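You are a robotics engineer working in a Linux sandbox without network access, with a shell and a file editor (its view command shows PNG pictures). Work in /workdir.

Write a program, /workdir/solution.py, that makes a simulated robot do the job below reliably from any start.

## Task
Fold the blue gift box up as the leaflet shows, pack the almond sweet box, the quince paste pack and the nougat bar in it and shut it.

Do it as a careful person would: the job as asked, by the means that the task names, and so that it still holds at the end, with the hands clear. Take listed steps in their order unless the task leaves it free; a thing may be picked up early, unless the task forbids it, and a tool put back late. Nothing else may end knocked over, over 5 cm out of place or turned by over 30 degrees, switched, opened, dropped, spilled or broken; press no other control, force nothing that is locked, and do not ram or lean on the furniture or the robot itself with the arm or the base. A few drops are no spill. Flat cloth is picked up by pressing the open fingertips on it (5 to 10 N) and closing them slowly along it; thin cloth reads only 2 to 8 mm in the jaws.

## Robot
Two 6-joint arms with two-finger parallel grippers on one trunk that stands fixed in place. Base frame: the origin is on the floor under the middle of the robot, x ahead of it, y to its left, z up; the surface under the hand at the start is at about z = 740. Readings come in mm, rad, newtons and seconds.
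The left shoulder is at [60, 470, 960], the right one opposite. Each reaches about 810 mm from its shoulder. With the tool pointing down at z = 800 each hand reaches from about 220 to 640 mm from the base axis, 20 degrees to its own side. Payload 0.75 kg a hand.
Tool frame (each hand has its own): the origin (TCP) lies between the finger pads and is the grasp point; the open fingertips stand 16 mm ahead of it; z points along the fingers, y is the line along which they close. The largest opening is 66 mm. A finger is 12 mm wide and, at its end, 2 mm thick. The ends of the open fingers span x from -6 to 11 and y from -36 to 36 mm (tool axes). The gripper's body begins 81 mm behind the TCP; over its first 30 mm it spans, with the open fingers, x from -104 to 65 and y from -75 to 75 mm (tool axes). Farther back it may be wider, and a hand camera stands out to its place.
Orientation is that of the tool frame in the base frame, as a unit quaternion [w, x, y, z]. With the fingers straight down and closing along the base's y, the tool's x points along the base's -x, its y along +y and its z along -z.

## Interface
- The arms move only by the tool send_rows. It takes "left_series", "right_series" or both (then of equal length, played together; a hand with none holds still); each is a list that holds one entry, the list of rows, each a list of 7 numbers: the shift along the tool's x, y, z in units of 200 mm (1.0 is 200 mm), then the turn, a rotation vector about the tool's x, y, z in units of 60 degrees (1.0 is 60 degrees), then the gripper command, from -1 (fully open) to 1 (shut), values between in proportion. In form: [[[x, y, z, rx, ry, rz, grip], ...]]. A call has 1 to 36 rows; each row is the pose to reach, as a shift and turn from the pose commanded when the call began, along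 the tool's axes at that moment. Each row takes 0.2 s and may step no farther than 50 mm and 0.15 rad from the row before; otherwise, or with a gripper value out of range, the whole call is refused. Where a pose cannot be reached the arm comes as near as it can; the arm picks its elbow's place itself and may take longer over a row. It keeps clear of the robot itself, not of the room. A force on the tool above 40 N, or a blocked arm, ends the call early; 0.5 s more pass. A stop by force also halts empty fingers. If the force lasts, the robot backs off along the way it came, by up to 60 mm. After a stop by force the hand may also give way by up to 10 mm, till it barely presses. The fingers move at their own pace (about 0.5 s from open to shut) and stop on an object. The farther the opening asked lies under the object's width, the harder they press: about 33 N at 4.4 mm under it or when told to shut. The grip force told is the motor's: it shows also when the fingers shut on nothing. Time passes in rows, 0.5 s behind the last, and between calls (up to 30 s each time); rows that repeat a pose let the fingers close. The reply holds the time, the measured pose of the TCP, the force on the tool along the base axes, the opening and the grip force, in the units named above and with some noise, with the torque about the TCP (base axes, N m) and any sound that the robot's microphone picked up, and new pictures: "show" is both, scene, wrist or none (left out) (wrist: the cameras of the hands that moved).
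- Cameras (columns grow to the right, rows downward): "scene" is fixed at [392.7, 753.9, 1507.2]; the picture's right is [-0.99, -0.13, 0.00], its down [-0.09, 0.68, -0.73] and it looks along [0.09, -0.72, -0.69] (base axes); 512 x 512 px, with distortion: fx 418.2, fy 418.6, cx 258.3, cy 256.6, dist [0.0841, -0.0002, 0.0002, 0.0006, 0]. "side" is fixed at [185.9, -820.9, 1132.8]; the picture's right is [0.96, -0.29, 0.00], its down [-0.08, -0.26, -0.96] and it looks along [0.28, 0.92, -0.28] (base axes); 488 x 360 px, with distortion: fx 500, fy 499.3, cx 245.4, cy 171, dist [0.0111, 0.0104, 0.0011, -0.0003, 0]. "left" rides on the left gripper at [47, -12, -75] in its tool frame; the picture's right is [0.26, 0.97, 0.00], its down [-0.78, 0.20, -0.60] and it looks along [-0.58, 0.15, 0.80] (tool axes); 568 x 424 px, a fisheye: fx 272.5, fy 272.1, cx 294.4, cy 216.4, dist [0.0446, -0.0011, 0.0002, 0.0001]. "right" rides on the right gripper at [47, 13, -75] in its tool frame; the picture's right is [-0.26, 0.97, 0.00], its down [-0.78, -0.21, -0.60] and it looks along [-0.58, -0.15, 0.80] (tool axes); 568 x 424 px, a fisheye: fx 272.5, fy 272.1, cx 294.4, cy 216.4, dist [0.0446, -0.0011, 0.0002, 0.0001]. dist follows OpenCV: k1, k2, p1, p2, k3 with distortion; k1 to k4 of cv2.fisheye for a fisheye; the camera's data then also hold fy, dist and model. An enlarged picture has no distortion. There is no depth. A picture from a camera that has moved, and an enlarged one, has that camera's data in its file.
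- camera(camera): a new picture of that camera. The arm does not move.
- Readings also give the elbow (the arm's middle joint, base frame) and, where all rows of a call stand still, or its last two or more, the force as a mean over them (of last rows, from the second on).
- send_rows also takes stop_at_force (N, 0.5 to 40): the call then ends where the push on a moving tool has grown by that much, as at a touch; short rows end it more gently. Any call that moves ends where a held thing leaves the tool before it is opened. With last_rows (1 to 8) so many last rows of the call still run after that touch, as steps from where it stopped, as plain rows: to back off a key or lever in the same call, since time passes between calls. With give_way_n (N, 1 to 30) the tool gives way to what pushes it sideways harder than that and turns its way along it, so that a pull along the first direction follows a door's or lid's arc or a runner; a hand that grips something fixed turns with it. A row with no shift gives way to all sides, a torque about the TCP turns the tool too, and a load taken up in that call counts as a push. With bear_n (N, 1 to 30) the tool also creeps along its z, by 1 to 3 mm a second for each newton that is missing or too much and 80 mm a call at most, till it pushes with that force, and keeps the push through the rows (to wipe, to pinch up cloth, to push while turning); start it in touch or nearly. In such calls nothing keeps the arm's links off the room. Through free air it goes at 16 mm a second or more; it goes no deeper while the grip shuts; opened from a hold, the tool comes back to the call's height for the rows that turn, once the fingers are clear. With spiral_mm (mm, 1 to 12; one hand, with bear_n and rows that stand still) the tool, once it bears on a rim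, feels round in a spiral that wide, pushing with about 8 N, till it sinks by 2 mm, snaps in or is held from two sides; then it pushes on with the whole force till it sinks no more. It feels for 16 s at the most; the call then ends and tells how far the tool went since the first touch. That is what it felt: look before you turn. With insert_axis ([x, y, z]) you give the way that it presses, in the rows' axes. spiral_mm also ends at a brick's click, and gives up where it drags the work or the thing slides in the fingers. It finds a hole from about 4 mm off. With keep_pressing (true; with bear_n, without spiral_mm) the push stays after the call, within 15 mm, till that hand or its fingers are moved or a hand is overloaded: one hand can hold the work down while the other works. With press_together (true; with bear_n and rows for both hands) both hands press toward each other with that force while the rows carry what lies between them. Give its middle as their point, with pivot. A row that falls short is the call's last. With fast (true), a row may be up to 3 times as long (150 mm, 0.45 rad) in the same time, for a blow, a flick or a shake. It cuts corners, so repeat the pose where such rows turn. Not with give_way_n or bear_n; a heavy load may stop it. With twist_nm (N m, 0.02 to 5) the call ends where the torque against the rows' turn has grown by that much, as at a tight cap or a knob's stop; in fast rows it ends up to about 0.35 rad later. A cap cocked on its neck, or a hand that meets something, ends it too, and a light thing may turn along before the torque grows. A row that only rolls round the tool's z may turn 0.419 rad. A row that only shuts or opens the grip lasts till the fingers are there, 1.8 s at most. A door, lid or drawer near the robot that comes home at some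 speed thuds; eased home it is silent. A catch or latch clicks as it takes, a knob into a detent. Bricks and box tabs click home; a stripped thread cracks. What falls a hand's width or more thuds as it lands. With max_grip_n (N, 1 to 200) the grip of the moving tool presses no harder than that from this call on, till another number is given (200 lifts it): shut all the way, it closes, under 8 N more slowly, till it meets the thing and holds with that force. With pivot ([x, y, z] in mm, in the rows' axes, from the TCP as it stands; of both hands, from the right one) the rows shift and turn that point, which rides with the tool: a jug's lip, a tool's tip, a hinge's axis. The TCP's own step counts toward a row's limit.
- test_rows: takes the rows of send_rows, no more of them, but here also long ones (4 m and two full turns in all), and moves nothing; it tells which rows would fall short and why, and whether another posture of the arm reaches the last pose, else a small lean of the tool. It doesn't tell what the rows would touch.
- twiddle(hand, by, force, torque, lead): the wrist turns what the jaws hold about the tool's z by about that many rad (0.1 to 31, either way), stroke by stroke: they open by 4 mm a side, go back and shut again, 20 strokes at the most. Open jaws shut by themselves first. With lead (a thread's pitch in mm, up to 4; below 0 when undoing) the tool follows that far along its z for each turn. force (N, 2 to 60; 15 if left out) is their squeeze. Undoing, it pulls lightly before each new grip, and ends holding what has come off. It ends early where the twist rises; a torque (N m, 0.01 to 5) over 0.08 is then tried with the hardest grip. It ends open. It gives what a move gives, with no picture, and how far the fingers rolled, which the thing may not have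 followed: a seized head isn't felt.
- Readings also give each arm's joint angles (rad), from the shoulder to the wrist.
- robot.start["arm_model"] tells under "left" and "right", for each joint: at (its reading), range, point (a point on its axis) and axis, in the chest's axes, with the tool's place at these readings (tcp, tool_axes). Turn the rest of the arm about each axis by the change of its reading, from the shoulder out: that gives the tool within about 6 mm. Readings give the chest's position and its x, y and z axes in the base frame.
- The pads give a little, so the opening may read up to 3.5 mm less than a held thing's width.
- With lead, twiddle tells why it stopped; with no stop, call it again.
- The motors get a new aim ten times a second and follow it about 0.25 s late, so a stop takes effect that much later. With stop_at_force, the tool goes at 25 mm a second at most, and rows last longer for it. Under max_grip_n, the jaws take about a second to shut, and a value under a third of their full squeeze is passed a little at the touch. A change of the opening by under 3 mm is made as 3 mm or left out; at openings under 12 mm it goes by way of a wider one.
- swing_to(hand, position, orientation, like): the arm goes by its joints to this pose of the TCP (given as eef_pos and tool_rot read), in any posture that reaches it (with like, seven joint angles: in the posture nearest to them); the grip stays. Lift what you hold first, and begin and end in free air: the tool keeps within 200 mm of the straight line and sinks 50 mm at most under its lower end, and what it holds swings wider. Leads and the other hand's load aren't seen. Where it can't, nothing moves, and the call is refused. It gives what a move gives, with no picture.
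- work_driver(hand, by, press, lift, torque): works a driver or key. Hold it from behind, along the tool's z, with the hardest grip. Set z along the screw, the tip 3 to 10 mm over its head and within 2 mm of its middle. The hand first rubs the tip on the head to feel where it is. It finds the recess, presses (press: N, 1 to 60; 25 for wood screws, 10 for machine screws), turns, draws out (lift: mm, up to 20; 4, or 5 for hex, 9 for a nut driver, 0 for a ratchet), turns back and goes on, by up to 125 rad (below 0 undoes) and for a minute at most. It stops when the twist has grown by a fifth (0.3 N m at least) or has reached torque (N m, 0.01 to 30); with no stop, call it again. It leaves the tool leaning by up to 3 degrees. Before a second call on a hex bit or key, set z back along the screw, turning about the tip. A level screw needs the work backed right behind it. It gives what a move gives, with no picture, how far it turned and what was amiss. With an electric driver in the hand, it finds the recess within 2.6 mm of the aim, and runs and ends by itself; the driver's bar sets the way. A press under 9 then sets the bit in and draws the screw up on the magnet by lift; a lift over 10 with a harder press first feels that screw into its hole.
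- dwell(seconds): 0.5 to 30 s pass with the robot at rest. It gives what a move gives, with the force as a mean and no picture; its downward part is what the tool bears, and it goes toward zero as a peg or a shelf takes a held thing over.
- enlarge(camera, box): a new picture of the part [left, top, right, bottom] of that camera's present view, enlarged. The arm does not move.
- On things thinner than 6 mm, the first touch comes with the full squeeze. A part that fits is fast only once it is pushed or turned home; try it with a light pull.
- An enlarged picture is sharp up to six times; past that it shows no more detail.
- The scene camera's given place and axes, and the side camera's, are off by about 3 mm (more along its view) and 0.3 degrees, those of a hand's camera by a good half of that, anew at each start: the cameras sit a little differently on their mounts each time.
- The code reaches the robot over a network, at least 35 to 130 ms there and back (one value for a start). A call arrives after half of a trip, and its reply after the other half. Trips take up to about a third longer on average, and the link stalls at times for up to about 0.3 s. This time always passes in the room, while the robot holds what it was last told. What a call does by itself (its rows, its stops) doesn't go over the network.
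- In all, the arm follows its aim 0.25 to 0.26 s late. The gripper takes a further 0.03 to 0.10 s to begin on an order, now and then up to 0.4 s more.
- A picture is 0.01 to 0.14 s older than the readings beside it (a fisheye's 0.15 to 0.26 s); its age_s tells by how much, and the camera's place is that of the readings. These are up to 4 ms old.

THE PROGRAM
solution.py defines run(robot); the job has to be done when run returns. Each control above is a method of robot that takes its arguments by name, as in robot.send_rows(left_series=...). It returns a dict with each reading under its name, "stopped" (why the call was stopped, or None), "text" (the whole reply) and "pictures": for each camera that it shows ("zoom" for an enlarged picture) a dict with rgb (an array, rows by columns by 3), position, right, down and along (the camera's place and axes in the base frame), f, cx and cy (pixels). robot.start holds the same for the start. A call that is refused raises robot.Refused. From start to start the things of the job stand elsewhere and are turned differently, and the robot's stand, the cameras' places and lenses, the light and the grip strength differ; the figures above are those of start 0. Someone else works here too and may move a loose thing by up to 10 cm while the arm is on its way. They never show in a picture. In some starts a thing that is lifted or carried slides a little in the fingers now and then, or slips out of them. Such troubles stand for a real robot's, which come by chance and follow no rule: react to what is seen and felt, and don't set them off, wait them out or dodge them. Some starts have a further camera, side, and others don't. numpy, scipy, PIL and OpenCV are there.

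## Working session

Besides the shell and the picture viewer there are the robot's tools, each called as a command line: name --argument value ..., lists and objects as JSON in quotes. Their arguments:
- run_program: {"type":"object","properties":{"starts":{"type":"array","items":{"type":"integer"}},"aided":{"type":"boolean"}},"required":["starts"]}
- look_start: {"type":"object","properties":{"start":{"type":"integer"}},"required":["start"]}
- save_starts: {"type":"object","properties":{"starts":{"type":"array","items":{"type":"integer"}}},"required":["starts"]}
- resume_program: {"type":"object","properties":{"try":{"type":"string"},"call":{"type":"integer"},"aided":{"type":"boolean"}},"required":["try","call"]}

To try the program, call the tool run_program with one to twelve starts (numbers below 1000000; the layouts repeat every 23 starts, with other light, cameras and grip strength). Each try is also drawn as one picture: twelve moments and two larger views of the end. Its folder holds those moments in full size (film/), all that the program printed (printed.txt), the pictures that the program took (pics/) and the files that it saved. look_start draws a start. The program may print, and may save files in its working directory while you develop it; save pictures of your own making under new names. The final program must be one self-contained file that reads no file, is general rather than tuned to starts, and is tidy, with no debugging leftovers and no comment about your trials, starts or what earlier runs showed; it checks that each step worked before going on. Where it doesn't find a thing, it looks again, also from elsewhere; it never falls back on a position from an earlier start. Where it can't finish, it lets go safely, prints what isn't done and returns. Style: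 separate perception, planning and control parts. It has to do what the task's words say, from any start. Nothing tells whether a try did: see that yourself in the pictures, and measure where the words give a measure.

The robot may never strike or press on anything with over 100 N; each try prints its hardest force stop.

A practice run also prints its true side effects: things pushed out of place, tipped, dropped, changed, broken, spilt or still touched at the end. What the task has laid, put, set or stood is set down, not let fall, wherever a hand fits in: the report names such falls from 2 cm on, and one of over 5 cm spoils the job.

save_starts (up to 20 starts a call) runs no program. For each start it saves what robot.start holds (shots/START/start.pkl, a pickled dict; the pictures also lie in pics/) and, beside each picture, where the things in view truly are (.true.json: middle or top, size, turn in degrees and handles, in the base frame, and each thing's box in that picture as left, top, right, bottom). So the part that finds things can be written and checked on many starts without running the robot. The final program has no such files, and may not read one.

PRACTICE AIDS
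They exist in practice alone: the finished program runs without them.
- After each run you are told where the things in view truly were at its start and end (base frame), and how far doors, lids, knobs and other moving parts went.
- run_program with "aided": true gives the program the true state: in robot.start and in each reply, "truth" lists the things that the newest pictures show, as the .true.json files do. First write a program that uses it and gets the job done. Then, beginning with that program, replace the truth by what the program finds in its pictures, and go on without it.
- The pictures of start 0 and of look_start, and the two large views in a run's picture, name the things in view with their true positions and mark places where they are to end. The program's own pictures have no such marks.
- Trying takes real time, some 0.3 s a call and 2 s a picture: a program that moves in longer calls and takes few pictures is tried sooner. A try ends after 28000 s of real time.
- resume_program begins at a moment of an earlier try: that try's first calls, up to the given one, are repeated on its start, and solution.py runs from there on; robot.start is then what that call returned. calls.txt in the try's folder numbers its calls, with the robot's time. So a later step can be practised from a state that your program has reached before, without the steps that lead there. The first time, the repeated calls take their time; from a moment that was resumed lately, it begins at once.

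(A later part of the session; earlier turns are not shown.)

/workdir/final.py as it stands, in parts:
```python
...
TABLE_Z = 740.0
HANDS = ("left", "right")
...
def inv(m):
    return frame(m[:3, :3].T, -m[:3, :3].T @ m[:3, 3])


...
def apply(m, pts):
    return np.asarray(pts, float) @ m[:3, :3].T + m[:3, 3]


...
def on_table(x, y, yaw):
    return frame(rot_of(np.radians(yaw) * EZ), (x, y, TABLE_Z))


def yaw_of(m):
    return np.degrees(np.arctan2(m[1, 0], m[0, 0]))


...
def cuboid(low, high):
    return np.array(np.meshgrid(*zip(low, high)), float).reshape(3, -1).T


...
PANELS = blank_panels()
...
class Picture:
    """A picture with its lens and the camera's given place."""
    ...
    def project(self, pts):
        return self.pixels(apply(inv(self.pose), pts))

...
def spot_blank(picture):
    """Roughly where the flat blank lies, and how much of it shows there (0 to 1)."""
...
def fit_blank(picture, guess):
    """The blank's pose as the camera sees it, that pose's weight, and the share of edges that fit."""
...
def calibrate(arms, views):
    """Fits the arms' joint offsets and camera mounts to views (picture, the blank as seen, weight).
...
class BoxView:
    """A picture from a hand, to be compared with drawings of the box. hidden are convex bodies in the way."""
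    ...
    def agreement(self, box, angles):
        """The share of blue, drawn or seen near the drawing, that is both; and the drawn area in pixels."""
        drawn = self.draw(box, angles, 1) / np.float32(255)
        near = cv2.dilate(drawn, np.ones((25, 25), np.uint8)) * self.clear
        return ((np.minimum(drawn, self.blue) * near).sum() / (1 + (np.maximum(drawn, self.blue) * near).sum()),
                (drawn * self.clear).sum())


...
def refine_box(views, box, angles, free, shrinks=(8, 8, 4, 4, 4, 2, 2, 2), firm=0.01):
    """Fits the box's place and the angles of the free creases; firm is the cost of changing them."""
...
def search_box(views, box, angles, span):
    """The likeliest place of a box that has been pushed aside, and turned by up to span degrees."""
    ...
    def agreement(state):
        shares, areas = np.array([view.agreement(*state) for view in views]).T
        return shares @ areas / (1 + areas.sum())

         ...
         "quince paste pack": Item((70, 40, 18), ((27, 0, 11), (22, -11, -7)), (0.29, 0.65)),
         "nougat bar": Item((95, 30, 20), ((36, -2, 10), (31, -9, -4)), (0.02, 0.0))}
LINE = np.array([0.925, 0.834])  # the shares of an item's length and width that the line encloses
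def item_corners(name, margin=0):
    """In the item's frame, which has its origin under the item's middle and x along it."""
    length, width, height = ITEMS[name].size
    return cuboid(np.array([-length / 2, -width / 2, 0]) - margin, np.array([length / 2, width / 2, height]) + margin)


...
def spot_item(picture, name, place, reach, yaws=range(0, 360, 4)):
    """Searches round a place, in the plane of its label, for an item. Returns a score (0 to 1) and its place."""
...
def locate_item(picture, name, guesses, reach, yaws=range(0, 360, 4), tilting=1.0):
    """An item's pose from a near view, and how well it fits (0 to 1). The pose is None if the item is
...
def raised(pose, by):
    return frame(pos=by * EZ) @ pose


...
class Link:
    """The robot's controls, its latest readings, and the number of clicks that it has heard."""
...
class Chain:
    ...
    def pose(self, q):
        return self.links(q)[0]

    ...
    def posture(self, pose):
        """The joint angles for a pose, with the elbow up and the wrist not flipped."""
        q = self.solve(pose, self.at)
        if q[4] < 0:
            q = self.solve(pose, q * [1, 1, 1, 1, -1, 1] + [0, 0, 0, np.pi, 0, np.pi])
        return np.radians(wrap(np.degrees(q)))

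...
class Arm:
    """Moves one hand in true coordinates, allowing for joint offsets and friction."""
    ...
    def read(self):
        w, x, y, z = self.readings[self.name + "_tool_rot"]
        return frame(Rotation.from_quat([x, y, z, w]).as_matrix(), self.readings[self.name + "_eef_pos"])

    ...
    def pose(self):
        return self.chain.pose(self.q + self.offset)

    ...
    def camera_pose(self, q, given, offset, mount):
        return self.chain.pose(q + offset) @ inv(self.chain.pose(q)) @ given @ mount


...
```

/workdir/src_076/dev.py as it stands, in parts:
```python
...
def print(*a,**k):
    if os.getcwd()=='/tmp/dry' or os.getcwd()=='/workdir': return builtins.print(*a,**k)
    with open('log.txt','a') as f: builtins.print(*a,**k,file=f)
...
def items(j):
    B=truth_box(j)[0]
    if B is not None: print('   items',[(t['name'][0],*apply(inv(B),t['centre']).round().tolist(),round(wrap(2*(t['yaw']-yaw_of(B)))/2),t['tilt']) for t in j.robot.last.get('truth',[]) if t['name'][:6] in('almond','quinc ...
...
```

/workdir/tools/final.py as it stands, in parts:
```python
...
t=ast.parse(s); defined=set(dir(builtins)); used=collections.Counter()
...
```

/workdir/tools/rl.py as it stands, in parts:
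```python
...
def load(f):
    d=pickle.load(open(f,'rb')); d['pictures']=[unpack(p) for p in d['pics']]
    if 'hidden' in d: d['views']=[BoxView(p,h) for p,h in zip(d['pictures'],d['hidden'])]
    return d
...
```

View /workdir/view/m.png

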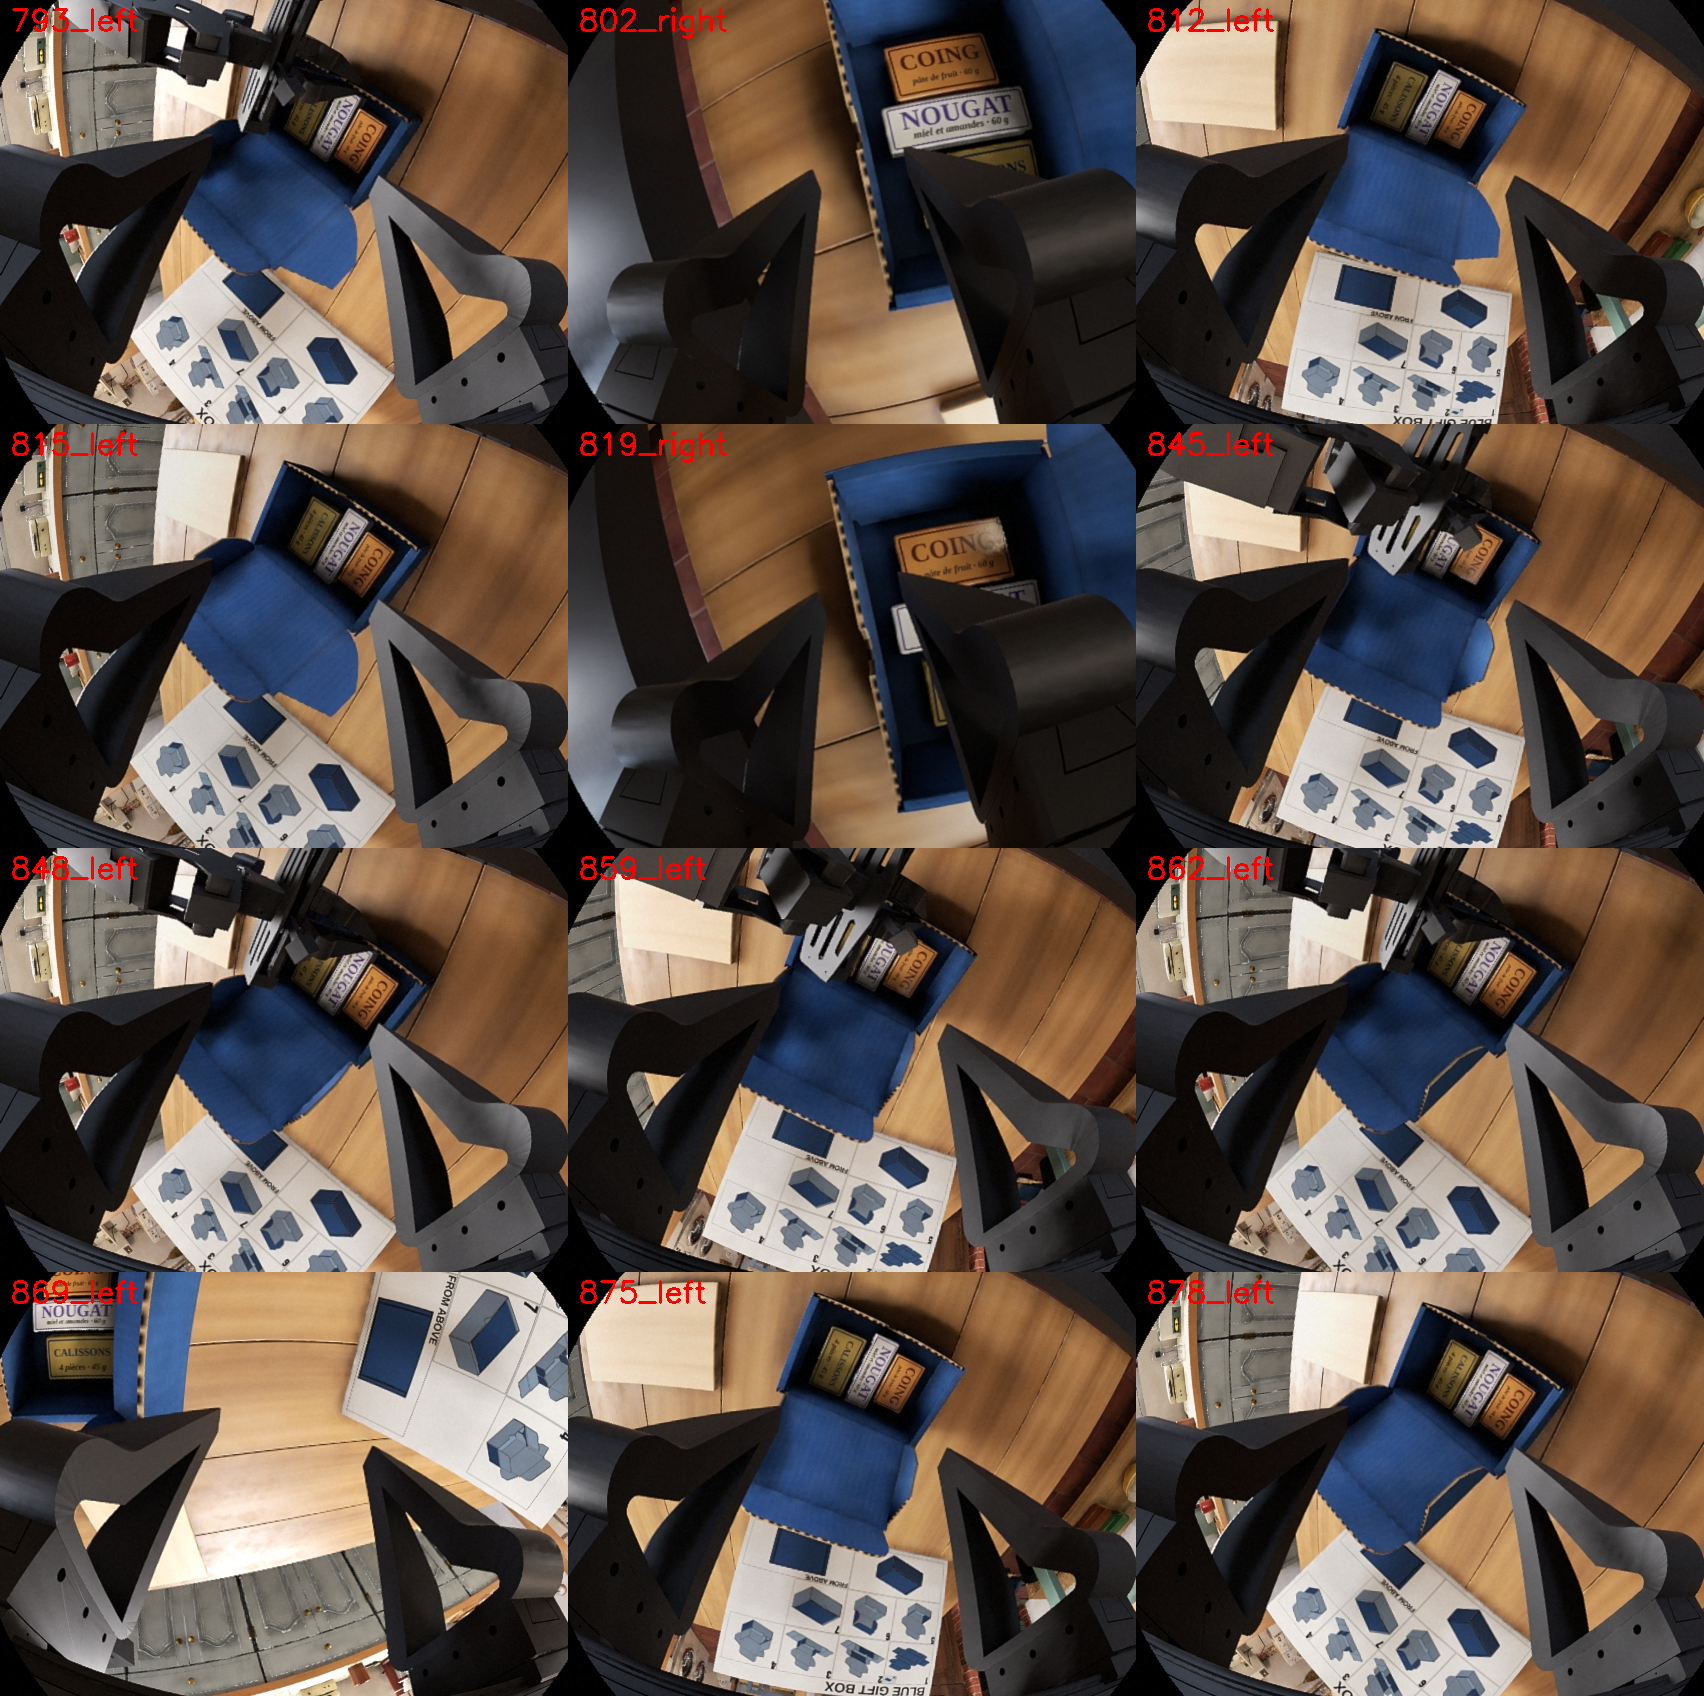

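View /workdir/view/n.png

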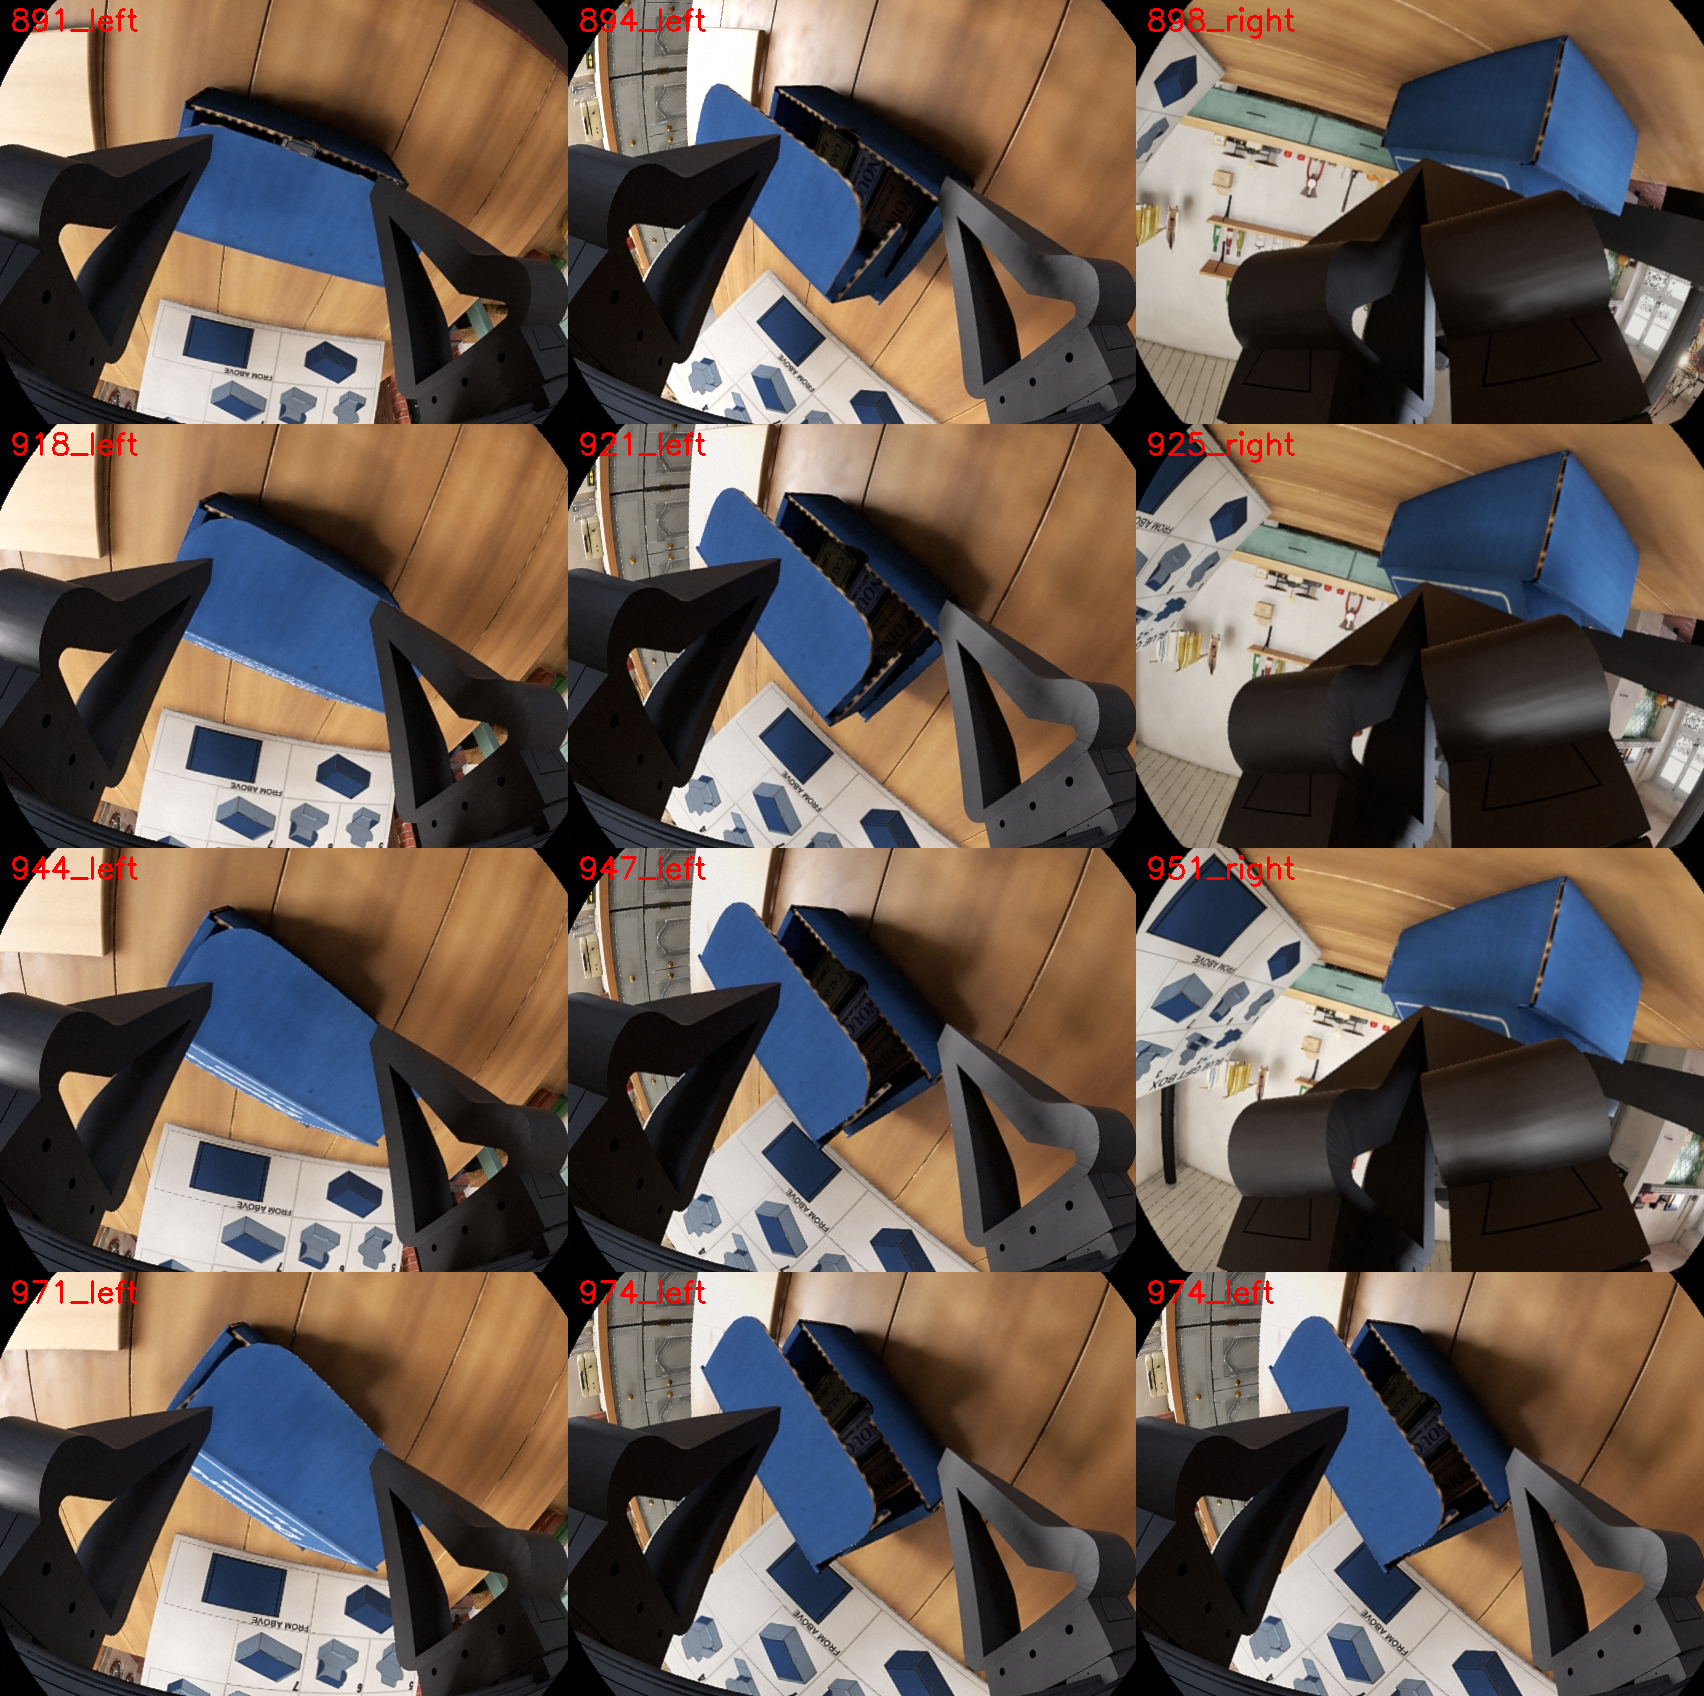

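```bash
cd /workdir; ls tools shots | head -80 | tr '\n' ' '; cat tools/lib.py; cat src/see.py | sed -n 1,179p; sed -n 1,212p src/geo.py | grep -n "class Picture" -A48
```

```text
shots: 0 1 10 11 12 13 14 15 16 17 18 19 2 20 21 22 3 4 5 6 7 8 9  tools: bias.py blue.py calib0.py calib1.py cam.py dry.py ed.py final.py h.py it0.py it1.py lay2.py layouts.py lib.py mont.py replay_cal.py rl.py rl_all.py s7.py srch.py st.py tab.py """exec the parts into one namespace + clearance model (dev only)"""
import os,pickle
for _f in ('geo','see','track','item','arm','plan'):
    if os.path.exists(f'/workdir/src/{_f}.py'): exec(compile(open(f'/workdir/src/{_f}.py').read(),_f,'exec'))
np.set_printoptions(precision=1,suppress=True,linewidth=200)
ST=pickle.load(open('/workdir/shots/0/start.pkl','rb'))
CH={h:Chain(ST['arm_model'][h],np.array([0,0,960.])) for h in HANDS}
def _box(x,y,z,d=6):
    g=[np.linspace(a,b,max(2,int((b-a)/d)+1)) for a,b in(x,y,z)]; P=np.stack(np.meshgrid(*g),-1).reshape(-1,3)
    return P[((P==P.min(0))|(P==P.max(0))).any(1)]
def _finger():
    P=[]
    for z in np.arange(16,-73,-3.):
        w=np.interp(z,[-72,-48,16],[27,27,6]); t=np.interp(z,[-72,-35,16],[25,24,1.8])
        c=np.interp(z,[-48,16],[0,2.6])
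        for x in np.linspace(-w,w,max(3,int(w/2))): P+=[(x+c,0,z),(x+c,t,z)]
        for y in np.linspace(0,t,max(2,int(t/4))): P+=[(w+c,y,z),(c-w,y,z)]
    return np.array(P)
_F=_finger(); _a=np.linspace(0,6.28,20)
_W=np.array([(36*np.cos(a),36*np.sin(a),z) for a in _a for z in np.arange(-96,-240,-10)])
def parts(gap,hand):
    s=SIDE[hand]; cy=(-25,0) if s>0 else (0,25)
    return {'f+':_F+[0,gap/2,0],'f-':_F*[1,-1,1]-[0,gap/2,0],'rail':_box((-22,22),(-76,76),(-96,-72)),'cam':_box((35,58),cy,(-95,-72)),'hous':_box((-125,-70),(-22,22),(-135,-90)),'wrist':_W}
def poly_d(o,P):
    a=o; b=np.roll(o,-1,0); d=b-a; t=np.clip(((P[:,None]-a)*d).sum(-1)/np.maximum((d*d).sum(-1),1e-9),0,1)
    dist=np.linalg.norm(P[:,None]-a-t[...,None]*d,axis=-1).min(1)
    c=((a[:,1]>P[:,None,1])!=(b[:,1]>P[:,None,1]))&(P[:,None,0]<a[:,0]+(P[:,None,1]-a[:,1])*d[:,0]/np.where(d[:,1]==0,1e-9,d[:,1]))
    return np.where(c.sum(1)%2==1,0,dist)
def short(n): return ''.join(w[0] for w in n.split()).upper() if ' ' in n else n
def clear(hand,P,gap,angles,B,other=None,lim=12):
    """P in box frame. other=(hand,P,gap)"""
    out=[]; F=fold(angles); W=B@P; q=CH[hand].posture(W); ok=CH[hand].reaches(W,q); pts=CH[hand].links(q)[1]
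    G={k:apply(P,v) for k,v in parts(gap,hand).items()}
    G['fore']=apply(inv(B),np.array([pts[2]*s+pts[4]*(1-s) for s in np.linspace(0,1,15)]))
    for k,X in G.items():
        r=32 if k=='fore' else 0
        if X[:,2].min()-r<lim: out.append('%s/table %.0f'%(k,X[:,2].min()-r))
        Xw=apply(B,X); d=np.linalg.norm(np.stack([np.maximum(Xw[:,0]-PLAT[0],0),np.maximum(Xw[:,2]-PLAT[1],0)]),axis=0).min()-r
        if d<25: out.append('%s/plat %.0f'%(k,d))
        for n,(_,_,_,o) in PANELS.items():
            L=apply(inv(F[n]),X); near=(np.abs(L[:,2]-1.5)<lim+2+r)&(L[:,:2]>o.min(0)-lim-r).all(1)&(L[:,:2]<o.max(0)+lim+r).all(1)
            if near.any():
                L=L[near]; d=np.hypot(poly_d(o,L[:,:2]),L[:,2]-1.5).min()-1.5-r
                if d<lim and (np.abs(F[n]-np.eye(4)).max()>1e-6): out.append('%s/%s %.0f'%(k,short(n),d))
    if other:
        from scipy.spatial import cKDTree
        for k2,v in parts(other[2],other[0]).items():
            t=cKDTree(apply(other[1],v))
            for k,X in G.items():
                d=t.query(X)[0].min()-(32 if k=='fore' else 0)
                if d<30: out.append('%s/O%s %.0f'%(k,k2,d))
    return ('' if ok else 'UNREACH ')+'q%s r%.0f '%(np.degrees(q).round().astype(int),np.linalg.norm(pts[4]-pts[1]))+' '.join(out)
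PLAT=(150,890)


# ---------------------------------------------------------------- perception: the flat blank
def blueness(rgb):
    return rgb[..., 2].astype(np.float32) - rgb[..., 0]


def finger_corners(gap, side):
    """Corners of one finger in the tool frame."""
    return np.array([(sx * x + (2.6 if z > 0 else 0), side * (gap / 2 + y), z) for sx in (1, -1)
                     for x, thick, z in ((6, 2, 16), (23, 24, -35), (27, 25, -48), (27, 25, -72))
                     for y in (0, thick)], float)


def fill_hull(mask, picture, corners, value=1):
    """Paints the outline of a convex body."""
    steps = np.linspace(0, 1, 6)[:, None, None, None]
    pts = (corners[:, None] * steps + corners[None] * (1 - steps)).reshape(-1, 3)
    px = np.clip(picture.project(pts), -2000, 2000)
    cv2.fillConvexPoly(mask, cv2.convexHull(px.round().astype(np.int32)), value)


def finger_mask(picture, margin=21):
    """1 where the camera's own fingers may be."""
    mask = np.zeros(picture.rgb.shape[:2], np.uint8)
    for side in (1, -1):
        fill_hull(mask, picture, apply(picture.tool, finger_corners(picture.gap, side)))
    return cv2.dilate(mask, np.ones((margin, margin), np.uint8)).astype(np.float32)


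def draw_blank(pose, scale, size):
    """The blank from above, in a square picture that has x along its columns."""
    image = np.zeros((size, size), np.uint8)
    for _, _, _, outline in PANELS.values():
        pts = (outline @ pose[:2, :2].T + pose[:2, 3]) / scale + size // 2
        cv2.fillPoly(image, [(16 * pts).round().astype(np.int32)], 1, shift=4)
    return image


def blank_edges():
    """Points on the cut edges of the flat blank's upper face, and the normals there."""
    image = draw_blank(np.eye(4), 0.5, 1200)
    points, normals = [], []
    for _, _, _, outline in PANELS.values():
        for p, n in edge_points(outline, 4):
            x, y = (2 * (p + np.outer((1, 2, 3.5), n)) + 600).round().astype(int).T
            on_tab = abs(p[1]) > 219 and 16 < abs(p[0]) < 43
            if not on_tab and not image[y, x].any():
                points.append([*p, CARD])
                normals.append([*n, 0])
    for su in (1, -1):
        for sv in (1, -1):
            for u in np.linspace(20, 39.4, 6):
                points += [[su * u, sv * 79.7, CARD], [su * u, sv * 84.3, CARD]]
                normals += [[0, sv, 0], [0, -sv, 0]]
    return np.array(points), np.array(normals, float)


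BLANK_POINTS, BLANK_NORMALS = blank_edges()


def spot_blank(picture):
    """Roughly where the flat blank lies, and how much of it shows there (0 to 1)."""
    scale, half, corner = 5.0, 62, np.array([-150.0, -550.0])
    x, y = np.meshgrid(corner[0] + scale * np.arange(230), corner[1] + scale * np.arange(290))
    px = picture.project(np.stack([x, y, np.full_like(x, TABLE_Z)], -1))
    seen = picture.holds(px) & (picture.sample(finger_mask(picture), px) < 0.5)
    blue = picture.sample(blueness(picture.rgb), px)
    evidence = (np.clip((blue - 10) / 25, -1, 1) * seen).astype(np.float32)
    best = (-1, None)
    for yaw in range(-180, 180, 3):
        shape = draw_blank(on_table(0, 0, yaw), scale, 2 * half + 1)
        template = 2.0 * shape - cv2.dilate(shape, np.ones((9, 9), np.uint8))
        _, score, _, at = cv2.minMaxLoc(cv2.matchTemplate(evidence, template.astype(np.float32), cv2.TM_CCORR))
        if score / np.abs(template).sum() > best[0]:
            best = (score / np.abs(template).sum(), on_table(*(corner + scale * (np.array(at) + half)), yaw))
    return best[1], best[0]


def twist(x):
    """A small motion: three shifts (mm) and three turns (hundredths of a radian)."""
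    return frame(rot_of(x[3:] / 100), x[:3])


def blue_borders(picture, blue, hidden, px, normals, reach):
    """How far along each normal the nearest end of blue lies, and whether there is one."""
    t = np.arange(-reach - 3, reach + 3.01, 0.5)
    lines = px[:, None] + t[:, None] * normals[:, None]
    value = np.clip(picture.sample(blue, lines), 0, None)
    hid = picture.sample(hidden, lines) > 0.01
    over = value[:, 6:] - value[:, :-6] / 2
    ends = (value[:, :-12] > 25) & (over[:, :-6] >= 0) & (over[:, 1:-5] < 0) & ~hid[:, 12:] & ~hid[:, :-12]
    i, k = np.arange(len(px)), np.argmin(np.where(ends, np.abs(t[6:-6]), np.inf), axis=1)
    part = over[i, k] / np.maximum(over[i, k] - over[i, k + 1], 1e-6)
    return t[6:-6][k] + 0.5 * np.clip(part, 0, 1), ends[i, k] & picture.holds(px, 6)


def fit_blank(picture, guess):
    """The blank's pose as the camera sees it, that pose's weight, and the share of edges that fit."""
    blue, hidden, seen = blueness(picture.rgb), finger_mask(picture), inv(picture.pose) @ guess
    for reach in (30, 24, 18, 12, 8, 5, 3, 3, 2):
        px = picture.pixels(apply(seen, BLANK_POINTS))
        along = picture.pixels(apply(seen, BLANK_POINTS + 0.5 * np.cross(EZ, BLANK_NORMALS))) - px
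        normals = along[:, ::-1] * [-1, 1] / np.linalg.norm(along, axis=1)[:, None]
        away, found = blue_borders(picture, blue, hidden, px, normals, reach)
        if found.sum() < 40:
            return seen, np.zeros((6, 6)), 0.0
        points, target, n = BLANK_POINTS[found], (px + away[:, None] * normals)[found], normals[found]

        def misfit(x):
            return ((picture.pixels(apply(twist(x) @ seen, points)) - target) * n).sum(1)

        for _ in range(4):
            r = misfit(np.zeros(6))
            jac = np.stack([(misfit(0.01 * e) - r) / 0.01 for e in np.eye(6)], 1)
            w = (1 + (r / max(0.5, reach / 4)) ** 2) ** -2
            weight = jac.T @ (jac * w[:, None])
            seen = twist(-np.linalg.solve(weight + 0.05 * reach * np.eye(6), jac.T @ (w * r))) @ seen
    showing = picture.holds(px, 6) & (picture.sample(hidden, px[None])[0] < 0.01)
    return seen, weight, (np.abs(r) < 1).sum() / max(showing.sum(), 120)


def finger_tips(hand):
    """The corners of the open fingers that stand out in that hand's picture (tool frame)."""
    return np.array([[8.1, 33 * SIDE[hand], 15.3], [8.9, -33 * SIDE[hand], 13.7]])


def find_tips(pictures):
    """The pixels of finger_tips in pictures taken by one open hand."""
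    image = np.median([p.rgb.max(-1) for p in pictures], axis=0).astype(np.uint8)
    first, r, out = pictures[0], 24, []
    for tip in finger_tips(first.hand):
        x, y = first.project(apply(first.tool, tip)).round().astype(int)
        patch = cv2.resize(image[y - r:y + r + 1, x - r:x + r + 1], None, fx=4, fy=4, interpolation=cv2.INTER_CUBIC)
        dark = cv2.threshold(patch, 0, 1, cv2.THRESH_BINARY_INV + cv2.THRESH_OTSU)[1]
        _, labels, stats, _ = cv2.connectedComponentsWithStats(
            cv2.morphologyEx(dark, cv2.MORPH_OPEN, np.ones((5, 5), np.uint8)))
        rows, cols = np.nonzero(labels == 1 + np.argmax(stats[1:, 4]))
        ahead = -0.6 * np.sign(tip[1]) * cols - rows
        end = ahead > ahead.max() - 3
        out.append(np.array([cols[end].mean(), rows[end].mean()]) / 4 - 0.375 + [x - r, y - r])
    return np.array(out)


def calibrate(arms, views):
    """Fits the arms' joint offsets and camera mounts to views (picture, the blank as seen, weight).

    Returns the blank's place, and how far each view disagrees with it.
    """
    spread = np.r_[np.radians([1, 0.5, 0.5, 2.5, 2.5, 3]), 1.2, 1.2, 1.2, 0.3, 0.3, 0.3]
    roots = [np.linalg.cholesky(np.linalg.inv(4 * np.linalg.inv(weight) + 0.02 * np.eye(6))).T
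             for _, _, weight in views]
    taken = {hand: [picture for picture, _, _ in views if picture.hand == hand] for hand in HANDS}
    tips = {hand: find_tips(pictures) for hand, pictures in taken.items()}

    def own(x):
        return dict(zip(HANDS, x[:24].reshape(2, 12) * spread))

    def errors(x):
        for (picture, seen, _), root in zip(views, roots):
            p = own(x)[picture.hand]
            camera = arms[picture.hand].camera_pose(picture.q, picture.given, p[:6], twist(p[6:]))
            e = inv(camera) @ on_table(*x[24:]) @ inv(seen)
            yield root @ np.r_[e[:3, 3], 100 * vec_of(e[:3, :3])]

    def misfit(x):
        out = [x[:24], *errors(x)]
        for hand, p in own(x).items():
            px = taken[hand][0].pixels(apply(inv(arms[hand].camera @ twist(p[6:])), finger_tips(hand)))
            out.append((px - tips[hand]).ravel() / 0.6)
        return np.concatenate(out)

    first = views[0][0].pose @ views[0][1]
    x = np.r_[np.zeros(24), first[:2, 3], yaw_of(first)]
    for loss in ("linear", "cauchy"):
        x = least_squares(misfit, x, loss=loss, f_scale=3.0, max_nfev=30).x
    for hand, p in own(x).items():
        arms[hand].recalibrate(p[:6], twist(p[6:]))
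    return on_table(*x[24:]), [np.linalg.norm(e) for e in errors(x)]
169:class Picture:
170-    """A picture with its lens and the camera's given place."""
171-
172-    def __init__(self, data):
173-        self.rgb = np.asarray(data["rgb"])
174-        self.focal = np.array([data["f"], data.get("fy", data["f"])])
175-        self.centre = np.array([data["cx"], data["cy"]])
176-        self.dist = data.get("dist")
177-        self.fisheye = data.get("model") == "fisheye"
178-        u, _, v = np.linalg.svd(np.column_stack([data["right"], data["down"], data["along"]]))
179-        self.pose = frame(u @ v, data["position"])
180-        self.size = np.array(self.rgb.shape[1::-1])
181-
182-    def pixels(self, pts):
183-        """Pixels of points given in the camera's own frame."""
184-        x, y, z = np.moveaxis(pts, -1, 0)
185-        k = self.dist
186-        if self.fisheye:
187-            r = np.hypot(x, y)
188-            t = np.arctan2(r, z)
189-            s = t * (1 + t ** 2 * (k[0] + t ** 2 * (k[1] + t ** 2 * (k[2] + t ** 2 * k[3])))) / np.maximum(r, 1e-9)
190-            u, v = x * s, y * s
191-        else:
192-            z = np.maximum(z, 1e-3)
193-            u, v = np.clip(x / z, -3, 3), np.clip(y / z, -3, 3)
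194-            if k is not None:
195-                r2 = u * u + v * v
196-                g = 1 + r2 * (k[0] + r2 * (k[1] + r2 * k[4]))
197-                u, v = (u * g + 2 * k[2] * u * v + k[3] * (r2 + 2 * u * u),
198-                        v * g + k[2] * (r2 + 2 * v * v) + 2 * k[3] * u * v)
199-        return np.stack([u, v], -1) * self.focal + self.centre
200-
201-    def project(self, pts):
202-        return self.pixels(apply(inv(self.pose), pts))
203-
204-    def holds(self, px, margin=3):
205-        ok = ((px > margin) & (px < self.size - 1 - margin)).all(-1)
206-        if self.fisheye:
207-            ok &= np.linalg.norm(px - self.centre, axis=-1) < 1.1 * self.focal[0] - margin
208-        return ok
209-
210-    def sample(self, image, px):
211-        px = px.astype(np.float32)
212-        return cv2.remap(image, px[..., 0], px[..., 1], cv2.INTER_LINEAR, borderMode=cv2.BORDER_REPLICATE)
```

save_starts --starts '[107,110]'

```text
shots/107: start.pkl, pics/000_scene.true.json, pics/000_right.true.json, pics/000_left.true.json, pics/000_side.true.json
shots/110: start.pkl, pics/000_scene.true.json, pics/000_right.true.json, pics/000_left.true.json, pics/000_side.true.json
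```

```bash
cd /workdir; cat > tools/off.py <<'E'
"""offline replay of a final-version run: calibrated pictures"""
import json,glob,sys
def note(*a): 
    if VERB: print(*a)
VERB=True
exec(open('/workdir/tools/lib.py').read())
class R: pass
def setup(run,n):
    r=R(); r.start=pickle.load(open(f'/workdir/shots/{n}/start.pkl','rb'))
    link=Link(r); arms={h:Arm(link,h) for h in HANDS}; D=f'/workdir/runs/{run}_start{n}/pics/'
    def pic(k,gap=66):
        f=glob.glob(D+'%03d_*.json'%k)[0]; h=f.split('_')[-1][:-5]; d=json.load(open(f)); d['rgb']=cv2.imread(f[:-4]+'png')[...,::-1].copy()
        p=Picture(d); a=arms[h]; p.hand=h; p.given=p.pose; p.q=a.chain.posture(p.given@inv(a.camera)); p.gap=gap
        p.tool=a.chain.pose(p.q+a.offset); p.pose=a.camera_pose(p.q,p.given,a.offset,a.mount); return p
    ks=sorted(int(f.split('/')[-1][:3]) for f in glob.glob(D+'*.json') if not f.split('/')[-1].startswith('000'))
    views=[]
    for k in ks[:14]:
        p=pic(k); seen,w,s=fit_blank(p,spot_blank(p)[0])
        if s>.6: views.append((p,seen,w))
    box,mis=calibrate(arms,views); print('cal',np.array(mis),np.r_[box[:2,3],yaw_of(box)],{h:np.degrees(a.offset) for h,a in arms.items()})
    return arms,pic,ks
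def st(b): return np.r_[b[:3,3],yaw_of(b)]
E
cat > /tmp/a.py <<'E'
exec(open('/workdir/tools/off.py').read())
arms,pic,ks=setup('076',110); name='nougat bar'
print([k for k in ks if k>640])
import json
print([ (t['name'],t.get('middle'),t.get('turn')) for t in json.load(open('shots/110/pics/000_scene.true.json')) if 'noug' in t['name']] if 0 else '')
ims=[]; place=None
for k in [k for k in ks if 660<k<712]:
    p=pic(k,48)
    if p.hand!='right': continue
    far=np.linalg.norm(p.pose[:3,3]-[598,-268,760])
    if far>230:
        s,place=max((spot_item(p,name,raised(on_table(560,-210,0),h),200) for h in (12,0)),key=lambda f:f[0]); print(k,'far',far,s,st(place))
    else:
        g=[raised(place,TABLE_Z+h-place[2,3]) for h in (12,0)]
        f,s=locate_item(p,name,g,110); print(k,'near',round(far),s,None if f is None else (st(f),np.degrees(np.arccos(f[2,2]))))
        if f is not None:
            place=f
    im=p.rgb[...,::-1].copy()
    if place is not None:
        for x in p.project(apply(place,item_corners(name))): cv2.circle(im,tuple(x.round().astype(int)),2,(0,0,255),-1)
    cv2.putText(im,str(k),(10,30),0,1,(0,0,255),2); ims.append(im)
while len(ims)%3: ims.append(0*ims[0])
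cv2.imwrite('view/m.png',np.vstack([np.hstack(ims[i:i+3]) for i in range(0,len(ims),3)]))
E
cat > /tmp/b.py <<'E'
exec(open('/workdir/tools/off.py').read())
arms,pic,ks=setup('076',107)
A={k:90.0 for k in PANELS}; A[list(PANELS)[0]]=0; A.update({'lid':-28,'tuck':45,'left wing':90,'right wing':90})
box=on_table(340,104,-12); free=['lid','tuck','left wing','right wing']
for a,b,g in((875,878,{}),(891,894,dict(lid=35,tuck=55)),(918,921,{}),(944,947,{}),(971,974,{})):
    A.update(g)
    ps=[pic(a),pic(b)]
    vs=[BoxView(p,[apply(box,cuboid((-48,-66,0),(48,66,32)))] if a==875 else []) for p in ps]
    box=search_box(vs,box,A,30) if a>875 else box
    box,A=refine_box(vs,box,A,free); box,A=refine_box(vs,box,A,free)
    print(a,st(box),{k:round(A[k]) for k in free},[v.agreement(box,A) for v in vs])
E
(python3 /tmp/a.py > /tmp/a.out 2>&1 &  python3 /tmp/b.py > /tmp/b.out 2>&1; wait); cat /tmp/a.out /tmp/b.out; grep -i -A12 noug shots/110/pics/000_scene.true.json | tr -d ' \n' | cut -c1-400
```

```text
cal [2.4 1.6 1.3 1.6 0.9 2.  1.6 2.1 2.5 2.4 2.5 1.2 2.8 1.9] [345.9 144.1   2.4] {'left': array([-0.1, -0.1,  0.1,  0.4, -0.1, -1.9]), 'right': array([-0.6, -0.3,  0.3,  1. ,  0.7, -3. ])}
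[643, 646, 649, 652, 660, 663, 667, 670, 673, 676, 680, 688, 691, 695, 698, 701, 704, 707, 715, 718, 723, 726, 729, 732, 735, 743, 746, 750, 753, 756, 759, 763, 771, 774]

667 far 378.7386640571589 0.41322872042655945 [ 597.4 -272.6  752.    56. ]
   item n 0.55 0.60
670 near 166 0 None
   item n 0.58 0.66
673 near 166 0.6585365853658537 (array([ 596.7, -263. ,  738.4,   55.5]), np.float64(0.7197040195576179))
   item n 0.58 0.59
676 near 165 0 None
   item n 0.60 0.79
680 near 141 0.7926829268292683 (array([ 595.7, -272.3,  753.8,   55.2]), np.float64(0.700905412681924))
695 far 378.121622576412 0.42486074566841125 [ 596.6 -272.   752.    56. ]
   item n 0.59 0.63
698 near 166 0.6341463414634146 (array([ 597.1, -270. ,  753.6,   55.2]), np.float64(0.019238355224664615))
   item n 0.59 0.68
701 near 166 0.6829268292682927 (array([ 596.9, -262.8,  738. ,   55.4]), np.float64(0.722766098004147))
   item n 0.60 0.70
704 near 166 0.6951219512195121 (array([ 595.7, -272.6,  753.5,   54.7]), np.float64(0.7327101658813663))
   item n 0.61 0.90
707 near 112 0.9024390243902439 (array([ 595.5, -272.4,  753.7,   55. ]), np.float64(0.7250648201646186))
cal [2.8 0.8 1.9 2.7 4.2 1.9 3.  1.6 1.3 2.3 2.1 1.4 3.  2.1] [305.8 140.   -9.3] {'left': array([-0.8,  0.2,  0.1, -1.2,  1.3, -1. ]), 'right': array([-0.3,  0.1, -0.4,  2. , -0.3,  1.5])}
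875 [352.6 104.5 740.  -10.8] {'lid': -32, 'tuck': 49, 'left wing': 95, 'right wing': 98} [(np.float32(0.9248244), np.float32(20666.783)), (np.float32(0.91830343), np.float32(20218.04))]
891 [388.3 101.5 740.   -6.4] {'lid': 45, 'tuck': 55, 'left wing': 96, 'right wing': 98} [(np.float32(0.950978), np.float32(19213.938)), (np.float32(0.8136685), np.float32(20705.525))]
918 [421.4  92.6 740.  -15. ] {'lid': 45, 'tuck': 56, 'left wing': 96, 'right wing': 98} [(np.float32(0.9747311), np.float32(22844.955)), (np.float32(0.86087936), np.float32(22426.023))]
944 [450.4  78.7 740.  -23.5] {'lid': 46, 'tuck': 58, 'left wing': 95, 'right wing': 98} [(np.float32(0.9756234), np.float32(24594.275)), (np.float32(0.8594922), np.float32(23152.863))]
971 [477.5  65.6 740.  -28.8] {'lid': 46, 'tuck': 58, 'left wing': 96, 'right wing': 98} [(np.float32(0.97207725), np.float32(26278.459)), (np.float32(0.8531473), np.float32(25807.305))]
{"time_s":0.0,"things":[{"name":"bluegiftbox","centre":[346.0,144.0,741.0],"size":[176.0,113.0,3.0],"yaw":-87.0,"tilt":0,"foot_top_z":[740.0,743.0],"box":[284,300,381,397]},{"name":"almondsweetbox","centre":[467.0,-165.0,761.0],"size":[80.0,45.0,18.0],"yaw":55.0,"tilt":0,"foot_top_z":[752.0,770.0],"box":[350,212,389,235]},{"name":"bluegiftboxinside","top":[350.0,145.0,743.0],"size":[132.0,86.0],"y
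```

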